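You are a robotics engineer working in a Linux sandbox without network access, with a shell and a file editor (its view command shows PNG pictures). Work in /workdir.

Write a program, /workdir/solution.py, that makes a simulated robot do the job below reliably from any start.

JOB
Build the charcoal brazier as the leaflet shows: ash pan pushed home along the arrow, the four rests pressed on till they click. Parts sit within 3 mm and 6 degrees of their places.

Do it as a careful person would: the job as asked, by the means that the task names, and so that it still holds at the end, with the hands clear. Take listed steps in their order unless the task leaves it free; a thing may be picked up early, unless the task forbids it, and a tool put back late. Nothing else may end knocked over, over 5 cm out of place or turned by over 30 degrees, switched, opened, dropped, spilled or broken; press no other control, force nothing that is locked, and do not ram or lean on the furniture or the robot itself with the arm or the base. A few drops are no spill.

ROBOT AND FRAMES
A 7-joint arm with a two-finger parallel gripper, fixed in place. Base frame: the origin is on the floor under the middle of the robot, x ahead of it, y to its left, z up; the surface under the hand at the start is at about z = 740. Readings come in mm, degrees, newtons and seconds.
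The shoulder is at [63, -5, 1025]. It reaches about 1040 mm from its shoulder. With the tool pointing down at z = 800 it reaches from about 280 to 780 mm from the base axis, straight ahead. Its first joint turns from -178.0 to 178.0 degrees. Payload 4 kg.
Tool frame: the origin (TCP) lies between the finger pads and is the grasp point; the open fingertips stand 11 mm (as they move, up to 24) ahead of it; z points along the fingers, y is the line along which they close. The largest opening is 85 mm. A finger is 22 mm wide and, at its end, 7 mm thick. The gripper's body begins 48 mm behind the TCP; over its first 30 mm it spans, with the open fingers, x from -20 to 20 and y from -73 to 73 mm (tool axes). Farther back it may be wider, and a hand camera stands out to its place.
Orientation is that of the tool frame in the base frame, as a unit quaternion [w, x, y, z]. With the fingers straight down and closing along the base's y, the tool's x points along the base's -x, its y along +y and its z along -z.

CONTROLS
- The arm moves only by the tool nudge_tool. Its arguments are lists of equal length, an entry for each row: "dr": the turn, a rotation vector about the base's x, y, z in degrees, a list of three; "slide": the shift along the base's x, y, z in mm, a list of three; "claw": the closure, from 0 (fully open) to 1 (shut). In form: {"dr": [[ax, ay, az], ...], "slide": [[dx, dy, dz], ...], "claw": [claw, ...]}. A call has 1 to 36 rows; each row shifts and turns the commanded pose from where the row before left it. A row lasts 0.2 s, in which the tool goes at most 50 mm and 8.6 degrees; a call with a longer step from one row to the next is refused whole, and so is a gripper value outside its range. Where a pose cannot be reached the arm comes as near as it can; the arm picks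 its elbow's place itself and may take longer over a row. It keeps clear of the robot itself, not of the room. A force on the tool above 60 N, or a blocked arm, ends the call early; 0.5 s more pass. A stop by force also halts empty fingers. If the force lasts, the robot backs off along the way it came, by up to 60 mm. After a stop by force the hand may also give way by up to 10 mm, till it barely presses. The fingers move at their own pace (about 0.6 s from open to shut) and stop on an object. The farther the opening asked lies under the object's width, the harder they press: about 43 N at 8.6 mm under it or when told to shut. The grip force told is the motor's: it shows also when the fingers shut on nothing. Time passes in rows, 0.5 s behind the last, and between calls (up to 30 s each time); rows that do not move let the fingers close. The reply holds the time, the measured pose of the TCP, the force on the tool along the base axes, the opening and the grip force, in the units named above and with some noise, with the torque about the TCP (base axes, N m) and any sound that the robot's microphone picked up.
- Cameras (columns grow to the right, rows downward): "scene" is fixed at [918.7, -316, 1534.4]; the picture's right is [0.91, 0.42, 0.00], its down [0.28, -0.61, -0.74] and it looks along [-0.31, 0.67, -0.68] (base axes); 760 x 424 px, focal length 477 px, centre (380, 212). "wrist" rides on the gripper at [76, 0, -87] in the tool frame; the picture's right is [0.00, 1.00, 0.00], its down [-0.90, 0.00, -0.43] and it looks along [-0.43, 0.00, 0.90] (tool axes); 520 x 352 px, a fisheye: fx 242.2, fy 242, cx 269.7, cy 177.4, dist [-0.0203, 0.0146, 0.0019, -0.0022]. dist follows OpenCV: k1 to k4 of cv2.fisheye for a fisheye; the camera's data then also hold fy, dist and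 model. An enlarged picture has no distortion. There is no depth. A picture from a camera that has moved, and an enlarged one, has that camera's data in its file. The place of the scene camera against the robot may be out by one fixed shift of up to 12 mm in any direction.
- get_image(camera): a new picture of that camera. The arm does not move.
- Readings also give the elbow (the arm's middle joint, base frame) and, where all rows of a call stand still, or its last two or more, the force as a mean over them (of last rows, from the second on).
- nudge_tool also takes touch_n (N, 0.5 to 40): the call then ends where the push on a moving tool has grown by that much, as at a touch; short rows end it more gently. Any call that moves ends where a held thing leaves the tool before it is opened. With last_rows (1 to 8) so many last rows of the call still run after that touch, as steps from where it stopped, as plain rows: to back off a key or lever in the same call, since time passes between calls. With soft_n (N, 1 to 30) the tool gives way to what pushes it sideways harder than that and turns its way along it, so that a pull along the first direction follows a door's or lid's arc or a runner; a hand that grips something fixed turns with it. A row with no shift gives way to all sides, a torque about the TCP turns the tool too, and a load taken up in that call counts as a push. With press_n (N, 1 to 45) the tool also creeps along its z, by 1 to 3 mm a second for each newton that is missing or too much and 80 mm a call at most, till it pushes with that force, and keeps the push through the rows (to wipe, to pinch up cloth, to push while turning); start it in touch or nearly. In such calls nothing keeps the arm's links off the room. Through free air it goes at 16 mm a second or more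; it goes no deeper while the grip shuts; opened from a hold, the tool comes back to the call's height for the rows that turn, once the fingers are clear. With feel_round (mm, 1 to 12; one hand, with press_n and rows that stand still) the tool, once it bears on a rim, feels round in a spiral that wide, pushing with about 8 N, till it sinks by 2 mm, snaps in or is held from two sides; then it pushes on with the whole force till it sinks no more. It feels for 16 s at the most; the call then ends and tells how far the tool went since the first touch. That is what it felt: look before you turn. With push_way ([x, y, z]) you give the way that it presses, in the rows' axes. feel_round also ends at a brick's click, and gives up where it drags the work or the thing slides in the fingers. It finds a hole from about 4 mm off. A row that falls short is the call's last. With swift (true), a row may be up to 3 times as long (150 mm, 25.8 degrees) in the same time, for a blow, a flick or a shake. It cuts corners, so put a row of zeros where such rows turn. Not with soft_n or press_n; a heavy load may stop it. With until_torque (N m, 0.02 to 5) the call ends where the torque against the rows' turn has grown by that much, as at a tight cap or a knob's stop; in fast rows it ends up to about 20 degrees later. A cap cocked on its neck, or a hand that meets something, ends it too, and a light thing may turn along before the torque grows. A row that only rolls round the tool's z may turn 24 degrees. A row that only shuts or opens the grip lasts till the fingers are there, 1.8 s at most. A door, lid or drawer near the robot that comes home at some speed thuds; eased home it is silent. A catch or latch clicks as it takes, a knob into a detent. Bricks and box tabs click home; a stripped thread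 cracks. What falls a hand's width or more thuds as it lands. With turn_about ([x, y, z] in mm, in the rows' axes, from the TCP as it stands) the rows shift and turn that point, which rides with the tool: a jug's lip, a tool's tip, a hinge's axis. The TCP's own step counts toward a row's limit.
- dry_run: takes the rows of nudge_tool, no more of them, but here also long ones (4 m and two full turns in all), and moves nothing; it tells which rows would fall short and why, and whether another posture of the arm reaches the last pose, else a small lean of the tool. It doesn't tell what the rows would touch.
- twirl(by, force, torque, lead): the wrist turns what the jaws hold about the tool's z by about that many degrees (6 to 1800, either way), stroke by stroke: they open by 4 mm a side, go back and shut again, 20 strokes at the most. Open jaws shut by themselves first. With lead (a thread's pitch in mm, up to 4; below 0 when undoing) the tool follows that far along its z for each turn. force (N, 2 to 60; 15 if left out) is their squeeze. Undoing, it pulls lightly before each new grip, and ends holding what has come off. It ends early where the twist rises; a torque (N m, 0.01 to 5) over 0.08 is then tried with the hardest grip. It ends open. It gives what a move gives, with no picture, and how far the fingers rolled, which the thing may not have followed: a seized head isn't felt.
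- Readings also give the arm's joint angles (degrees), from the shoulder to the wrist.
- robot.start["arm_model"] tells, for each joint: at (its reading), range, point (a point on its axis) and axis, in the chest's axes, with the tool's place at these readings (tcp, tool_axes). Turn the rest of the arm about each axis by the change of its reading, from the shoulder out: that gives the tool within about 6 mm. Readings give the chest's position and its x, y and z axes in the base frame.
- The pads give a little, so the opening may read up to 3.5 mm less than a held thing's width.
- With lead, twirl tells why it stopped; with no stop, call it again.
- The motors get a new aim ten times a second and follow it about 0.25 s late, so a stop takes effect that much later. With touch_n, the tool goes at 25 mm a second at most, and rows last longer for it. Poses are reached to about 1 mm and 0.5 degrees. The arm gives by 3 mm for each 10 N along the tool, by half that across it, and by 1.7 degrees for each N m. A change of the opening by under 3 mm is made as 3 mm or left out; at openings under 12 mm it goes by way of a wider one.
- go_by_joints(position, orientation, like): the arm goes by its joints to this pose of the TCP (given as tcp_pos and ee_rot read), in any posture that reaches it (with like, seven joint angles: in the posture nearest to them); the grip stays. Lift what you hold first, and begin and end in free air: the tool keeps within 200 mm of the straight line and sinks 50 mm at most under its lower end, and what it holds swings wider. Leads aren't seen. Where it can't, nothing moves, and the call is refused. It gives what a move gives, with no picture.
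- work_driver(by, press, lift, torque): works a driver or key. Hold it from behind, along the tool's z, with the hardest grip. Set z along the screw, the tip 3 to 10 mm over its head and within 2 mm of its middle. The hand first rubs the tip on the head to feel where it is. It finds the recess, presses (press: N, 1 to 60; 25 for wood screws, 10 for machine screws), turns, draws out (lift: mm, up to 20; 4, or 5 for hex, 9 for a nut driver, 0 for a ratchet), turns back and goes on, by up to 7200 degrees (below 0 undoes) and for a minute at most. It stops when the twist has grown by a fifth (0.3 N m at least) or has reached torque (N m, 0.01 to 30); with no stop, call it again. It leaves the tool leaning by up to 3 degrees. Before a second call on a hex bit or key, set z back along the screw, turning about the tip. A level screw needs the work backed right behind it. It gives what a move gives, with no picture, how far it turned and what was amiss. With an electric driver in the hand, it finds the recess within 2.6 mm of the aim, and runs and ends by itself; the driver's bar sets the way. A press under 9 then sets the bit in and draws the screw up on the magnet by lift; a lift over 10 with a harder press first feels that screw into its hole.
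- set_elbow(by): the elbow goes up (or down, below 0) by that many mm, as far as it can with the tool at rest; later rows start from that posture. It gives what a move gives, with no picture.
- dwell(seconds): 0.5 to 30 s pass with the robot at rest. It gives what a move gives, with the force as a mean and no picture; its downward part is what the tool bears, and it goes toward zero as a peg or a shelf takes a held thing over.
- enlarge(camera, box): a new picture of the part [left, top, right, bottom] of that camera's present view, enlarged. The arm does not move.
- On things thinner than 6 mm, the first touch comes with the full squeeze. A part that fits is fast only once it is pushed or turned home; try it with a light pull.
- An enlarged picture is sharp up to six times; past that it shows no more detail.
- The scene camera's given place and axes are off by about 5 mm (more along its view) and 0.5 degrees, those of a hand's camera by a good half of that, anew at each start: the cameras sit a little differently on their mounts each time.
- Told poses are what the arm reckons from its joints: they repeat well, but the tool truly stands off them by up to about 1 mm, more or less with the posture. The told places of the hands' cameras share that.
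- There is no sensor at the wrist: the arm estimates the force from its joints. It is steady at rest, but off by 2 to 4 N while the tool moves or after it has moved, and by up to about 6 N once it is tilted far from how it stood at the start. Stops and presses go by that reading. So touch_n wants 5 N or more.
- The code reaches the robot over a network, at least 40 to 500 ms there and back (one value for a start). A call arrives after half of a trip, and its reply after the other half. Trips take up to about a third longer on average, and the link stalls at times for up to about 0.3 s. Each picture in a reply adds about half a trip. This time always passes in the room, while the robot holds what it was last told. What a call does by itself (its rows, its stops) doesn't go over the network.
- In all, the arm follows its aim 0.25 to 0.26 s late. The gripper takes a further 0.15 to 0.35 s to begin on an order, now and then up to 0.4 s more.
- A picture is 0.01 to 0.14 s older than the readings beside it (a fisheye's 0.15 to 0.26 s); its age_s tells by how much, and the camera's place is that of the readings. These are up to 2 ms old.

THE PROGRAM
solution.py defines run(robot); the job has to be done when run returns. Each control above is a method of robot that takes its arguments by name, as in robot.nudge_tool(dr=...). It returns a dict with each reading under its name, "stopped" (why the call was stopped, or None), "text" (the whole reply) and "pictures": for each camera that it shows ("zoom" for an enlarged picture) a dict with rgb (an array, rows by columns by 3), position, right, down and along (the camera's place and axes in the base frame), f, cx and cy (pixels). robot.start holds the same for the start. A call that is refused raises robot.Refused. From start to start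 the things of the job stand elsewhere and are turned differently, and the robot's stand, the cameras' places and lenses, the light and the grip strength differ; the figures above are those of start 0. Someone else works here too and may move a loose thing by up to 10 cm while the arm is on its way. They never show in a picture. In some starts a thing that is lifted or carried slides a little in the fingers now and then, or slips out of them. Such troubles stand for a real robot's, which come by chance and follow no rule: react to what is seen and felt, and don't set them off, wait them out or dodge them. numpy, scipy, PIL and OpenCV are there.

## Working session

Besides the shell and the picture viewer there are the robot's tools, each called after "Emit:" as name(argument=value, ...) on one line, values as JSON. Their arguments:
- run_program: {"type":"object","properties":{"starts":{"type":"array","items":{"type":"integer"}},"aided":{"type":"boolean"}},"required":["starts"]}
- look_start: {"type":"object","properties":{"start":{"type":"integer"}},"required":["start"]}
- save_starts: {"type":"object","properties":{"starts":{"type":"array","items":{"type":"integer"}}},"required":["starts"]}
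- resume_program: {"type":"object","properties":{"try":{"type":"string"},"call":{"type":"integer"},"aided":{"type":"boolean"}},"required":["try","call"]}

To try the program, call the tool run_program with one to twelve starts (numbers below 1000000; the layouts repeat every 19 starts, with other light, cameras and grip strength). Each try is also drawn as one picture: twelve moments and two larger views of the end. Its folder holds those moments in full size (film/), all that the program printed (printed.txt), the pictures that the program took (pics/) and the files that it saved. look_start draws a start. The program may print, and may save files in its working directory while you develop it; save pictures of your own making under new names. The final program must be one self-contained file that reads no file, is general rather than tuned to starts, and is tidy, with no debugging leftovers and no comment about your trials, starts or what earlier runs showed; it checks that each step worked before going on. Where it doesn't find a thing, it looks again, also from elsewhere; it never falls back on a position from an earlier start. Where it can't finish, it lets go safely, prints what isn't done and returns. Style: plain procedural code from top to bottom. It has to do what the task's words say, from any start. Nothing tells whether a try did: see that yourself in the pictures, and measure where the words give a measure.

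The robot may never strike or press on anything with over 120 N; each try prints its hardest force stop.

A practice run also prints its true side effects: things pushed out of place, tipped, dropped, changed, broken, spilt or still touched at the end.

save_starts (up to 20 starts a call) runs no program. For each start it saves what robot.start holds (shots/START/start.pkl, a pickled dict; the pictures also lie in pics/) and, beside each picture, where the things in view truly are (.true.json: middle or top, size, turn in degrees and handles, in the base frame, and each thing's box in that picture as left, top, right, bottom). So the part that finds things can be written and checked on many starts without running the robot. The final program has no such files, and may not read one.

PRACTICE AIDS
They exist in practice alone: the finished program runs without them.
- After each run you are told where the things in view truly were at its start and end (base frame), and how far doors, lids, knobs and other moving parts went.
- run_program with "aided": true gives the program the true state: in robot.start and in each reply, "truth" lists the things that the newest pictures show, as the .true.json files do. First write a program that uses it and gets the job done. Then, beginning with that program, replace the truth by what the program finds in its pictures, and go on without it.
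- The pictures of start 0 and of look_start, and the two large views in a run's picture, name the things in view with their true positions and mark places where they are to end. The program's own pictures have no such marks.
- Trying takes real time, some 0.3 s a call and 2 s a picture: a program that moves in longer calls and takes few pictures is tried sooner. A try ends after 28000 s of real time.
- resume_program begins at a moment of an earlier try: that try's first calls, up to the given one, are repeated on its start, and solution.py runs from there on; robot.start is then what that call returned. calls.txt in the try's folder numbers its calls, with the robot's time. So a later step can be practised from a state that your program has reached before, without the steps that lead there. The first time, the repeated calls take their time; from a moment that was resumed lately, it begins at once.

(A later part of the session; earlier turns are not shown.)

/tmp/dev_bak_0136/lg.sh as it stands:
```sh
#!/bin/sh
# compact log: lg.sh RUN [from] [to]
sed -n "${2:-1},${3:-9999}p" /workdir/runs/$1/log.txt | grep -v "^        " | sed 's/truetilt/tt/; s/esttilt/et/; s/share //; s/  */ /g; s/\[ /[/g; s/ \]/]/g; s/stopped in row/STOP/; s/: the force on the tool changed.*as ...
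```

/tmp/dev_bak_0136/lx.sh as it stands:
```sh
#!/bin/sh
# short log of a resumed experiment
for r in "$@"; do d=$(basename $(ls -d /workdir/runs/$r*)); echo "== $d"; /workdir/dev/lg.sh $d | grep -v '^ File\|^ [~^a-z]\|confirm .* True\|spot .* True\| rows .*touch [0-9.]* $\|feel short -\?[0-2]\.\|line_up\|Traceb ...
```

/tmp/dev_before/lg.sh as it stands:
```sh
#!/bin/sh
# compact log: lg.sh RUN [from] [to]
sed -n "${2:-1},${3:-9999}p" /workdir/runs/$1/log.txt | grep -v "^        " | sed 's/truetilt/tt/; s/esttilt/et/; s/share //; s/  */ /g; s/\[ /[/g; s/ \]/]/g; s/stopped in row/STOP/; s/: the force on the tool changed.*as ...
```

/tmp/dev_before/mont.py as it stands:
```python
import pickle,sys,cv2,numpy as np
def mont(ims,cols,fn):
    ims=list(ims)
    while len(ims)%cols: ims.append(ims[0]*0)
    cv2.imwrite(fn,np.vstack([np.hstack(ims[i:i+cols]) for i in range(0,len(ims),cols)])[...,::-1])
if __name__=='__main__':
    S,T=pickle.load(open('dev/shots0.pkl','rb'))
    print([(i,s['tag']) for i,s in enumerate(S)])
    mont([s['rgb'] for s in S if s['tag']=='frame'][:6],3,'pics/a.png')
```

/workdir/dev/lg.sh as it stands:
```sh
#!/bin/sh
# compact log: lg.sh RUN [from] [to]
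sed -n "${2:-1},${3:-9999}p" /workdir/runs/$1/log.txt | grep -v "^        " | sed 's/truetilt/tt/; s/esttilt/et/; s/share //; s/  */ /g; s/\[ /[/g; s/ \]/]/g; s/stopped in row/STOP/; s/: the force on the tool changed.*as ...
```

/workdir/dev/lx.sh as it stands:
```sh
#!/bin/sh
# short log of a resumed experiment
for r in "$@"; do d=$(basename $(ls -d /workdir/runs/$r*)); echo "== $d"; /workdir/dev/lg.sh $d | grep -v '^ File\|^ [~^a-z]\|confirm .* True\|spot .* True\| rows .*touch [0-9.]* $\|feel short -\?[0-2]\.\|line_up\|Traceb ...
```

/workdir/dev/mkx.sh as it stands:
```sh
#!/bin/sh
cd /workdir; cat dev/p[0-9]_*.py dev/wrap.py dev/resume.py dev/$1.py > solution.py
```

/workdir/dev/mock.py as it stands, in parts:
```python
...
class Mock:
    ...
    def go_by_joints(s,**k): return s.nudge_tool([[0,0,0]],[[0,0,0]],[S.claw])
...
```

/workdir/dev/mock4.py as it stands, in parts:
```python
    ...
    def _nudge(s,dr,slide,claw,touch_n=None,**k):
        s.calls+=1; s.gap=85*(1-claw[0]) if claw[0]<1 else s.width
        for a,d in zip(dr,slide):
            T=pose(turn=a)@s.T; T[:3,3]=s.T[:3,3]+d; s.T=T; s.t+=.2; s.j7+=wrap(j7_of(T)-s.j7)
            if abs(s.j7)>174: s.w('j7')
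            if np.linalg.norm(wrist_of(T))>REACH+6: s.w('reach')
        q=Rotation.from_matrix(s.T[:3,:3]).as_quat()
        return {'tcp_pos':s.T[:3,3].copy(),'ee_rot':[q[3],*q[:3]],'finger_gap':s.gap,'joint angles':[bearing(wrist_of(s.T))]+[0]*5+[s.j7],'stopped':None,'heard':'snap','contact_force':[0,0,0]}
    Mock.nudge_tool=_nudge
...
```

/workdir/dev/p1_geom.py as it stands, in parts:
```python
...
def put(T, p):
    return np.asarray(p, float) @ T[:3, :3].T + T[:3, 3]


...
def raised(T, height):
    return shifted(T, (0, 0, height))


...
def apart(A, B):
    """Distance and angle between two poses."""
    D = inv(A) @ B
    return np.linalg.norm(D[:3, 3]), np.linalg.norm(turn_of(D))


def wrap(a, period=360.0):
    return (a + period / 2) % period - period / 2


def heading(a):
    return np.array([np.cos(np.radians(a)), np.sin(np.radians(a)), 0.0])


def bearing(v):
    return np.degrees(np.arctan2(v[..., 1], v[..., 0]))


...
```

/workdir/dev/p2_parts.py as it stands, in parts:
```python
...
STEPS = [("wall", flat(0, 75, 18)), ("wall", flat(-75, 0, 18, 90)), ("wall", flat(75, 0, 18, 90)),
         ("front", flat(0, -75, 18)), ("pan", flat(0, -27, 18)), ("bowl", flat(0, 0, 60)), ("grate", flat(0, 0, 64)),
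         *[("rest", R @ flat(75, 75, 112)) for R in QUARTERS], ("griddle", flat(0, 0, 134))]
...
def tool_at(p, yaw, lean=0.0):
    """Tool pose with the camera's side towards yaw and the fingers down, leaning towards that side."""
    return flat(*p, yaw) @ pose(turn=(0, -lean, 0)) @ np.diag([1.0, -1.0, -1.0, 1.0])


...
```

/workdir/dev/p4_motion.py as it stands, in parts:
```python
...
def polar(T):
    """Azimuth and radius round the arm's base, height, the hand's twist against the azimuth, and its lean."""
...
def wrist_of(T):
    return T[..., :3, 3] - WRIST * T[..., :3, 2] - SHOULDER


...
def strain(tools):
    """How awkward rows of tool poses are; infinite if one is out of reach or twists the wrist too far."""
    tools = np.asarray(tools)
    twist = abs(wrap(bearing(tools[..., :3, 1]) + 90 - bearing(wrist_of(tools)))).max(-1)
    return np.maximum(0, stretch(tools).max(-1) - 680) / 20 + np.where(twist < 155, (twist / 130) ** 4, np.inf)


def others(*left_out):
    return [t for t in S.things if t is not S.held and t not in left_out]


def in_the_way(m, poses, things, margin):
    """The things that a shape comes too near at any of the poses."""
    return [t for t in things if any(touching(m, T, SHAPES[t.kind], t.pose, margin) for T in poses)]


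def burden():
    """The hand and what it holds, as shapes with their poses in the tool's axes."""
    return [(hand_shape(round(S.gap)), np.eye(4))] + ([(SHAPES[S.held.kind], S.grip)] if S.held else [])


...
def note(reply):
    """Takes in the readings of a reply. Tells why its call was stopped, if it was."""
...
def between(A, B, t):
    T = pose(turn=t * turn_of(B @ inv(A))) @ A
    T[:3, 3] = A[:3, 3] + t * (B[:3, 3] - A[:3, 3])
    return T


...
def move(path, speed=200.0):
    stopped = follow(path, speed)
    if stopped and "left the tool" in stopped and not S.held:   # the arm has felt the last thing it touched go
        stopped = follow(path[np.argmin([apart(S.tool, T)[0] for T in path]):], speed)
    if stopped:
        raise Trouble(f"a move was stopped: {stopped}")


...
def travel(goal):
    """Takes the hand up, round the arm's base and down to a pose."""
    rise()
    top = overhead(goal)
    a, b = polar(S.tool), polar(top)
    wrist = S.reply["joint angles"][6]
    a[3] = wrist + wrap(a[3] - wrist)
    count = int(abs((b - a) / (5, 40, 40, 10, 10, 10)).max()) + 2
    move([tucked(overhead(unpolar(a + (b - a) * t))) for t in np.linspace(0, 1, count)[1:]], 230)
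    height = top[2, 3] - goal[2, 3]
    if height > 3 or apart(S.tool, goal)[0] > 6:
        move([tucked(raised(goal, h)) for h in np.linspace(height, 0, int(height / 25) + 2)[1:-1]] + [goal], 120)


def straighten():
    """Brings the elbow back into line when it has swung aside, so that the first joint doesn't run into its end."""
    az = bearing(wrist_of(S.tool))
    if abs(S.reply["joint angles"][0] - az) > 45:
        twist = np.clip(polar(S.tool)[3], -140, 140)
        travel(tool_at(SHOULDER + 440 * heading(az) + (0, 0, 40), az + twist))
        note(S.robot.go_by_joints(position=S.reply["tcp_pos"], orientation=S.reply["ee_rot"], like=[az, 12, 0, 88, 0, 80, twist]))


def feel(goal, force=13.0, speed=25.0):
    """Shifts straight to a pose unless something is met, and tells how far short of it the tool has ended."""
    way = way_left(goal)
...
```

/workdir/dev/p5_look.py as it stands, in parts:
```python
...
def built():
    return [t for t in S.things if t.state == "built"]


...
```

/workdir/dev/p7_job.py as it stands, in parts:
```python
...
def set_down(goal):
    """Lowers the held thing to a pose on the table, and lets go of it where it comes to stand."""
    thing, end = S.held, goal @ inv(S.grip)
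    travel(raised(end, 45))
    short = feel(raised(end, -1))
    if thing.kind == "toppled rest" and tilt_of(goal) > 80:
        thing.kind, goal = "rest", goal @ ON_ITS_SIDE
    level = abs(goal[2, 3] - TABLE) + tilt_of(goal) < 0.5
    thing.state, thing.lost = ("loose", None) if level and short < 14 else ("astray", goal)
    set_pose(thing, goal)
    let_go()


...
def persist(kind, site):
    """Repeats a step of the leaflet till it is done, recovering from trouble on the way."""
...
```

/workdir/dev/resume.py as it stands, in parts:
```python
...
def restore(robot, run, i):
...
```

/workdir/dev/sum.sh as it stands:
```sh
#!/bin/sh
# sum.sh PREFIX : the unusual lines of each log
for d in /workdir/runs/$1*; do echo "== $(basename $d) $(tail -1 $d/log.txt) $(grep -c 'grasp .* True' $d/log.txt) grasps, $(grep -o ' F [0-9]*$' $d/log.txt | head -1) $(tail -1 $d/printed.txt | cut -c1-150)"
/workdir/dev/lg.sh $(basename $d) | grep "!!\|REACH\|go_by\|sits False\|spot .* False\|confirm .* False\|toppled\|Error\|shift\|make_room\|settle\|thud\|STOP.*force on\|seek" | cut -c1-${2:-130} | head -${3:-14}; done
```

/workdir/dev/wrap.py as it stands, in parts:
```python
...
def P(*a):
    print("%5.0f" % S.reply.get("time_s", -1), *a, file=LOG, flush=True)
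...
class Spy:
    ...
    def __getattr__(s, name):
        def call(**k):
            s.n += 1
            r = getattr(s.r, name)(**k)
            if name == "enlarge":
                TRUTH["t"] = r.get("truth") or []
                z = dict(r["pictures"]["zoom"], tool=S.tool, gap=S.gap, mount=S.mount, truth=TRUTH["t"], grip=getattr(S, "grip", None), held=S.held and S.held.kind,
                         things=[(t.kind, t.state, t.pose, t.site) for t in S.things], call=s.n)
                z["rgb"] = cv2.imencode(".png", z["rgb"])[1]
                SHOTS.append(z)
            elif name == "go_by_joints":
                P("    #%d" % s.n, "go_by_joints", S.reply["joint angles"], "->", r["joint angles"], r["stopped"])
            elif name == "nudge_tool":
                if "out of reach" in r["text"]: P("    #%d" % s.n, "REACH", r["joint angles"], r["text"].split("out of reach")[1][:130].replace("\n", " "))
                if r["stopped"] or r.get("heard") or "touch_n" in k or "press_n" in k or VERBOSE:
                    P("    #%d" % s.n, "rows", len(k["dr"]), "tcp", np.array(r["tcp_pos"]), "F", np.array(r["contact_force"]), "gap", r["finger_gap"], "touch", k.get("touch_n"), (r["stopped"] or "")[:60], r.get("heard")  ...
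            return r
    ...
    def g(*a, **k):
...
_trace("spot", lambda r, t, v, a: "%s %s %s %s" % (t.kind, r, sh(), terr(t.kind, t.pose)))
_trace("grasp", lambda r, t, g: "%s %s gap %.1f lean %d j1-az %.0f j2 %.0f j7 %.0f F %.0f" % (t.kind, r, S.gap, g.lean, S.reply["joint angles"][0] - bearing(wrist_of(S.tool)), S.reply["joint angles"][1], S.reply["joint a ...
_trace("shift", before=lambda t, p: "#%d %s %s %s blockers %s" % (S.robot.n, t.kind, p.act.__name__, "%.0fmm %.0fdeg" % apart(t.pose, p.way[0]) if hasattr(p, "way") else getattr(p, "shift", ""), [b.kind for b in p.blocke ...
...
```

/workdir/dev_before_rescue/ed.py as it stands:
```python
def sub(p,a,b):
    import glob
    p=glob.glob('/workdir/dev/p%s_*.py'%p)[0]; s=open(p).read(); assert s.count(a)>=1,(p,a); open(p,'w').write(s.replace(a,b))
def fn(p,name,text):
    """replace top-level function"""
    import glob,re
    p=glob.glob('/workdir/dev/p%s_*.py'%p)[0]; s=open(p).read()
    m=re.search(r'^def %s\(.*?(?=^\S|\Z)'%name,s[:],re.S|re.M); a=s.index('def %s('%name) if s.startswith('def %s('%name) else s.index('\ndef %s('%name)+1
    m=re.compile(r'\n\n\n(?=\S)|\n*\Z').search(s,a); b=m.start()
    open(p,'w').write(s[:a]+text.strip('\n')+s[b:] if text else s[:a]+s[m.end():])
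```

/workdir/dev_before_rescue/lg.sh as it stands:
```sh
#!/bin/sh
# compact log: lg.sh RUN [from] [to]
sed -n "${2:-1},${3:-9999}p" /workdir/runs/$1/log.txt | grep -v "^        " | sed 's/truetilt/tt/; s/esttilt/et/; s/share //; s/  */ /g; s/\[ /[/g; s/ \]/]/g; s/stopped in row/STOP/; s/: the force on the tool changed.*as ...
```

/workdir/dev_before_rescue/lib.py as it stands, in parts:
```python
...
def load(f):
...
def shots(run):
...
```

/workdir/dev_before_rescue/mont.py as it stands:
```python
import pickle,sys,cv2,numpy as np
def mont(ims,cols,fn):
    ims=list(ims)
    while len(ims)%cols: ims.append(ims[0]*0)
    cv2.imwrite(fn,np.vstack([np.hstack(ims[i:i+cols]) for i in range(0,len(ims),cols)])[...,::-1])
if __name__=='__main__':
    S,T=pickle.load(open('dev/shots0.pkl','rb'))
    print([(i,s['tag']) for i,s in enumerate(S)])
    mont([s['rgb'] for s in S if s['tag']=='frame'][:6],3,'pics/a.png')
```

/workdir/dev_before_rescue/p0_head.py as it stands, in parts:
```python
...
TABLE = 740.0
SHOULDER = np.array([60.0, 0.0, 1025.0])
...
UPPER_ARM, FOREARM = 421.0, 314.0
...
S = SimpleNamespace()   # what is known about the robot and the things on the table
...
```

```bash
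cd /workdir && export OMP_NUM_THREADS=1 && cat > dev/t_j6.py <<'EOF'
exec(open('/workdir/dev/lib.py').read())
def bend(T):
    x, y, z = np.moveaxis(wrist_of(T), -1, 0)
    out, span = np.hypot(x, y), np.sqrt(x * x + y * y + z * z)
    fore=np.arctan2(z, out) - np.arccos(np.clip((span ** 2 + FOREARM**2 - UPPER_ARM**2) / (2 * span * FOREARM), -1, 1))
    return np.degrees(np.arccos((x * T[..., 0, 2] + y * T[..., 1, 2]) / out * np.cos(fore) + T[..., 2, 2] * np.sin(fore)))
for d in sorted(glob.glob('/workdir/runs/052_*')+glob.glob('/workdir/runs/045_*')+glob.glob('/workdir/runs/049_*')):
    Z=pickle.load(open(d+'/shots.pkl','rb')); b=np.array([bend(z['tool']) for z in Z])
    print(d[-11:],[(int(i),int(b[i]),Z[i]['held']) for i in np.argsort(b)[:7] if b[i]<35])
EOF
python dev/t_j6.py; grep -h go_by runs/04[45]*/log.txt runs/05[12]*/log.txt | cut -c1-170; grep -h "grasp .* True" runs/04[45]*/log.txt runs/052*/log.txt | sed 's/.*j1-az //' | awk '{a=$1<0?-$1:$1; h[int(a/5)*5]++} END{for(k in h) print k,h[k]}' | sort -n | tr '\n' ';'
```

```text
045_start77 []
045_start78 [(66, 23, 'rest'), (51, 25, 'rest'), (65, 26, None), (50, 28, None)]
045_start79 [(34, 25, 'pan'), (37, 26, 'pan'), (33, 28, None), (45, 34, 'bowl')]
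045_start80 [(60, 15, 'rest'), (59, 19, None), (75, 26, 'rest'), (74, 29, None)]
045_start81 [(45, 16, 'pan'), (53, 25, 'bowl'), (54, 28, 'bowl')]
045_start82 [(58, 25, 'rest'), (57, 29, None), (41, 34, 'pan')]
045_start83 []
045_start84 [(57, 9, 'rest'), (56, 13, None), (40, 18, 'pan'), (37, 27, 'pan'), (36, 31, None), (33, 31, 'rest'), (32, 34, None)]
049_start57 [(15, 26, 'toppled rest'), (14, 26, None), (4, 27, None)]
52_start104 [(38, 13, 'pan'), (31, 29, 'pan'), (30, 33, None)]
52_start105 []
52_start106 [(78, 13, 'rest'), (77, 17, None), (56, 17, None), (73, 28, 'rest'), (88, 31, 'griddle'), (72, 32, None), (87, 33, None)]
52_start107 [(77, 22, None), (98, 30, 'rest'), (97, 32, None)]
052_start90 []
052_start91 [(58, 17, 'rest'), (57, 21, None), (41, 23, 'pan')]
052_start93 [(89, 18, 'rest'), (42, 21, 'pan'), (88, 21, None), (41, 24, None), (74, 25, 'rest'), (73, 28, None), (11, 30, 'rest')]
052_start95 [(66, 15, 'rest'), (65, 17, None), (11, 18, 'griddle'), (10, 20, None), (57, 27, None), (61, 32, 'rest')]
   11     #3 go_by_joints [150.1, -20.5, 142.6, 82.2, 12.4, 81.6, -148.8] -> [1.1, 17.9, 3.3, 81.4, -0.7, 80.9, -138.9] None
   10     #3 go_by_joints [149.9, -20.3, 144.1, 82.2, 11.9, 81.4, -148.2] -> [0.1, 18.0, 4.0, 81.2, -1.4, 80.9, -138.4] None
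    2     #2 go_by_joints [-34.8, 32.2, -68.6, 79.8, 29.6, 87.7, 113.2] -> [1.0, 18.3, -5.4, 80.9, 1.7, 81.2, 138.6] None
   11     #3 go_by_joints [144.8, -19.9, 144.0, 82.5, 11.8, 81.4, -148.3] -> [-4.3, 17.4, 4.2, 81.8, -1.1, 80.5, -138.7] None
0 108;5 111;10 59;15 31;20 22;25 12;30 1;
```

```bash
cd /workdir && export OMP_NUM_THREADS=1 && python - <<'EOF'
exec(open('dev/ed.py').read())
fn(4,'straighten','''
def straighten():
    """Brings the arm back into line when its elbow has swung aside or its wrist has flipped over."""
    az, joints = bearing(wrist_of(S.tool)), S.reply["joint angles"]
    if abs(joints[0] - az) > 35 or joints[5] < 0:
        twist = np.clip(polar(S.tool)[3], -140, 140)
        T = tool_at(SHOULDER + 440 * heading(az) + (0, 0, 40), az + twist)
        travel(T)
        x, y, z, w = Rotation.from_matrix(T[:3, :3]).as_quat()
        note(S.robot.go_by_joints(position=T[:3, 3].tolist(), orientation=[w, x, y, z], like=[az, 12, 0, 88, 0, 80, twist]))
''')
sub(4,'''    wrist = S.reply["joint angles"][6]
    a[3] = wrist + wrap(a[3] - wrist)
''','''    bend, roll = S.reply["joint angles"][5:]
    a[3] = roll + wrap(a[3] - roll) if bend > 0 else a[3]
''')
sub(4,'''def straighten():''','''def hop(goal):
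    """Goes straight to a pose if it is near and the way is free, else over the things."""
    way = [between(S.tool, goal, t) for t in np.linspace(0, 1, 12)[1:]]
    swept = [(m, [T @ G for T in way]) for m, G in burden()]
    lowest = min(put(T, m.skin)[:, 2].min() for m, poses in swept for T in poses)
    if (apart(S.tool, goal)[0] < 200 and strain(way) < np.inf and lowest > TABLE + 10
            and not any(in_the_way(m, poses, others(), 10) for m, poses in swept)):
        move(way, 100)
    else:
        travel(goal)


def straighten():''')
sub(7,'''    travel(raised(end, 45))
    short''','''    hop(raised(end, 30))
    short''')
EOF
sed -i 's/"joint angles":\[bearing(wrist_of(s.T))\]+\[0\]\*5/XX/; s/\[bearing(wrist_of(s.T))\]+\[0\]\*5/[bearing(wrist_of(s.T))]+[1]*5/' dev/mock.py dev/mock4.py
python - <<'EOF'
p='/workdir/dev/wrap.py'; s=open(p).read()
s=s.replace('''j1-az %.0f j2 %.0f j7 %.0f F %.0f" % (t.kind, r, S.gap, g.lean, S.reply["joint angles"][0] - bearing(wrist_of(S.tool)), S.reply["joint angles"][1], S.reply["joint angles"][6],''','''j1-az %.0f j2.. %s F %.0f" % (t.kind, r, S.gap, g.lean, S.reply["joint angles"][0] - bearing(wrist_of(S.tool)), np.round(S.reply["joint angles"][1:]).astype(int),''')
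s=s.replace('''                if "out of reach" in r["text"]:''','''                if (r["joint angles"][5] < 0) != (S.reply["joint angles"][5] < 0): P("    #%d" % s.n, "FLIP", S.reply["joint angles"], r["joint angles"])
                if "out of reach" in r["text"]:''')
open(p,'w').write(s)
p='/workdir/dev/sum.sh'; s=open(p).read(); open(p,'w').write(s.replace('REACH\\|','REACH\\|FLIP\\|'))
EOF
cat > dev/exp11.py <<'EOF'

def experiment(robot):
    """go on from a logged picture of any run: RUN, picture index, kind that was lost"""
    restore(robot, RUN, PIC)
    z = pickle.load(open(glob.glob('/workdir/runs/%s/shots.pkl' % RUN)[0], 'rb'))[PIC]
    if z['held']:
        t = min((u for u in S.things if u.kind == z['held'] and u.state != 'built'), key=lambda u: np.linalg.norm((u.pose - z['tool'] @ z['grip'])[:2, 3]))
        t.lost, t.upset = S.tool @ z['grip'], True
    for kind, site in STEPS[len(built()):len(built()) + COUNT]: persist(kind, site)
    print("DONE")
RUN, PIC, COUNT = "052_start90", 78, 1
EOF
dev/mkx.sh exp11
```

```text
(no output)
```

Emit:
resume_program(try="052_start90", call=385, aided=true)

```text
start 90: the program ran to its end; ended at 1016 s after 129 calls; force stops 0; side effects: none; picture: runs/053_start90/film.png
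truly, at the start (base frame, mm): brazier frame middle [340.0, 335.0, 803.0], turned -133.0 degrees; brazier front middle [165.0, 419.0, 793.0], turned -45.0 degrees; brazier wall middle [193.0, 448.0, 793.0], turned -45.0 degrees; brazier wall middle [224.0, 479.0, 793.0], turned -45.0 degrees; brazier wall middle [252.0, 507.0, 793.0], turned -45.0 degrees; ash pan middle [453.0, 166.0, 757.0], turned 51.0 degrees; fire bowl middle [568.0, 606.0, 775.0], turned 113.0 degrees; fire grate middle [575.0, 331.0, 756.0], turned -157.0 degrees; round griddle middle [699.0, 125.0, 760.0], turned 44.0 degrees; griddle rest middle [153.0, 597.0, 755.0], turned -54.0 degrees; griddle rest middle [376.0, 662.0, 755.0], turned -57.0 degrees; griddle rest middle [134.0, 777.0, 755.0], turned 47.0 degrees; griddle rest middle [574.0, -17.0, 755.0], turned -94.0 degrees
truly, at the end (base frame, mm): brazier frame middle [456.0, 367.0, 803.0], turned -163.0 degrees; brazier front middle [434.0, 439.0, 803.0], turned -163.0 degrees; brazier wall middle [384.0, 345.0, 803.0], turned -73.0 degrees; ash pan middle [449.0, 392.0, 775.0], turned -163.0 degrees; fire bowl middle [457.0, 366.0, 836.0], turned -163.0 degrees; fire grate middle [456.0, 366.0, 820.0], turned -163.0 degrees; round griddle middle [699.0, 125.0, 760.0], turned 44.0 degrees; griddle rest middle [406.0, 273.0, 868.0], turned -117.0 degrees; griddle rest middle [376.0, 662.0, 755.0], turned -57.0 degrees; griddle rest middle [134.0, 777.0, 755.0], turned 47.0 degrees; griddle rest middle [574.0, -17.0, 755.0], turned -94.0 degrees
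Trying again: the toppled rest has left the fingers
DONE
```

```bash
cd /workdir && N=40 dev/lx.sh 053
```

```text
== 053_start90
 746 install ======== rest #2
 746 #3 REACH [110.8, 35.2, 66.7, 78.1, 151.9, -86.5, -89.2] , approached as far as the arm can: row 6 (row 6: the arm would meet the robot's body; sh
 749 #4 REACH [110.7, 35.4, 66.7, 78.0, 151.8, -86.6, -89.3] , approached as far as the arm can: row 1 (row 1: the arm would meet the robot's body; sh
 750 #5 go_by_joints [110.7, 35.4, 66.7, 78.0, 151.8, -86.6, -89.3] -> [72.9, 17.9, -0.7, 81.3, 0.3, 80.6, 65.7] None
 763 find_fallen #5 pic0
 790 shift #23 toppled rest carry 25mm 0deg blockers []
 823 grasp toppled rest True gap 24.8 lean 0 j1-az -0 j2.. [59 0 64 0 58 48] F 32
 826 gauge pic7 [0.87, 0.88] moved [-0.3 -0.1 -0.6 0.1 0.7 0.8] err [-1.6 0.8 -0.1] yaw 89.9 tt 90 et 0.7 TRUEoff [-1.7 0.7 -0.6]
 826 set_down #35
 834 feel short 4.7
 838 install ======== rest #41
 838 shift #41 toppled rest carry 17mm 103deg blockers []
 858 grasp toppled rest True gap 26.1 lean 36 j1-az 5 j2.. [59 9 76 -58 57 -77] F 32
 860 !! move #52 the toppled rest has left the fingers
 864 install ======== rest #54
 864 find_fallen #54 pic9
 891 settle rest loose pic14 [0.0, 0.0, 0.76] at [228.1 615.7 753.8] err [-0.9 -0.3 -1.2] yaw 0.0 tt 0 et 0.0
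 901 confirm rest False pic15 [0.47] err [-0.9 -0.3 -1.2] yaw 0.0 tt 0 et 0.0
 905 confirm rest False pic16 [0.48] err [0.4 0.6 -1.2] yaw 0.0 tt 0 et 0.0
 905 confirm rest False pic16 [0.51] err [-0.7 -0.7 -1.3] yaw -0.0 tt 0 et 0.0
 905 install ======== rest #78
 905 shift #78 toppled rest carry 17mm 119deg blockers []
 922 grasp rest False gap 36.0 lean 36 j1-az -19 j2.. [49 -30 99 90 45 84] F 0
 922 install ======== rest #84
 931 confirm rest False pic18 [0.46] err [-0.4 0.3 -1.2] yaw 0.0 tt 0 et 0.0
 931 install ======== rest #88
 931 shift #88 toppled rest carry 17mm 166deg blockers []
 943 grasp rest False gap 36.0 lean 36 j1-az -13 j2.. [64 -30 62 -13 62 -58] F 0
 943 install ======== rest #93
 950 confirm rest False pic20 [0.47] err [-1.7 0.1 -1.2] yaw -0.0 tt 0 et 0.0
 950 install ======== rest #97
 950 shift #97 toppled rest carry 17mm 108deg blockers []
 963 grasp rest False gap 36.0 lean 36 j1-az -19 j2.. [47 -29 104 100 36 46] F 0
 963 install ======== rest #102
 972 confirm rest False pic22 [0.51] err [0.3 0.7 -1.2] yaw 0.0 tt 0 et 0.0
 972 confirm rest False pic22 [0.5] err [-0.4 -1.1 -1.3] yaw 0.0 tt 0 et 0.0
 990 grasp rest True gap 25.1 lean 0 j1-az -6 j2.. [62 -13 59 13 61 -44] F 32
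 993 gauge pic24 [0.91, 0.91] moved [-0.1 -0.1 -1. -0.2 -0.4 -0.] err [-1.5 -0.5 -1.6] yaw 0.0 tt 0 et 0.7 TRUEoff [1.3 0.5 -2.6]
 1004 gauge pic26 [0.85, 0.81] moved [0.1 -0.1 -1. -0.2 -0.5 -0.] err [-0.7 -0.8 -2.1] yaw -0.0 tt 1 et 0.3 TRUEoff [1. -0.1 -3.2]
 1004 find_pin pic26 0.82 off [-1.3 0.2]
```

```bash
cd /workdir; wc -l dev/p*.py; cat dev/mk.sh
```

```text
   37 dev/p0_head.py
  210 dev/p1_geom.py
  274 dev/p2_parts.py
  313 dev/p3_vision.py
  215 dev/p4_motion.py
  283 dev/p5_look.py
  270 dev/p6_plan.py
  425 dev/p7_job.py
 2027 total
#!/bin/sh
# mk.sh [dev]
cd /workdir; cat dev/p[0-9]_*.py > solution.py
[ "$1" = dev ] && cat dev/wrap.py >> solution.py
python -c "import ast;ast.parse(open('solution.py').read())"
```

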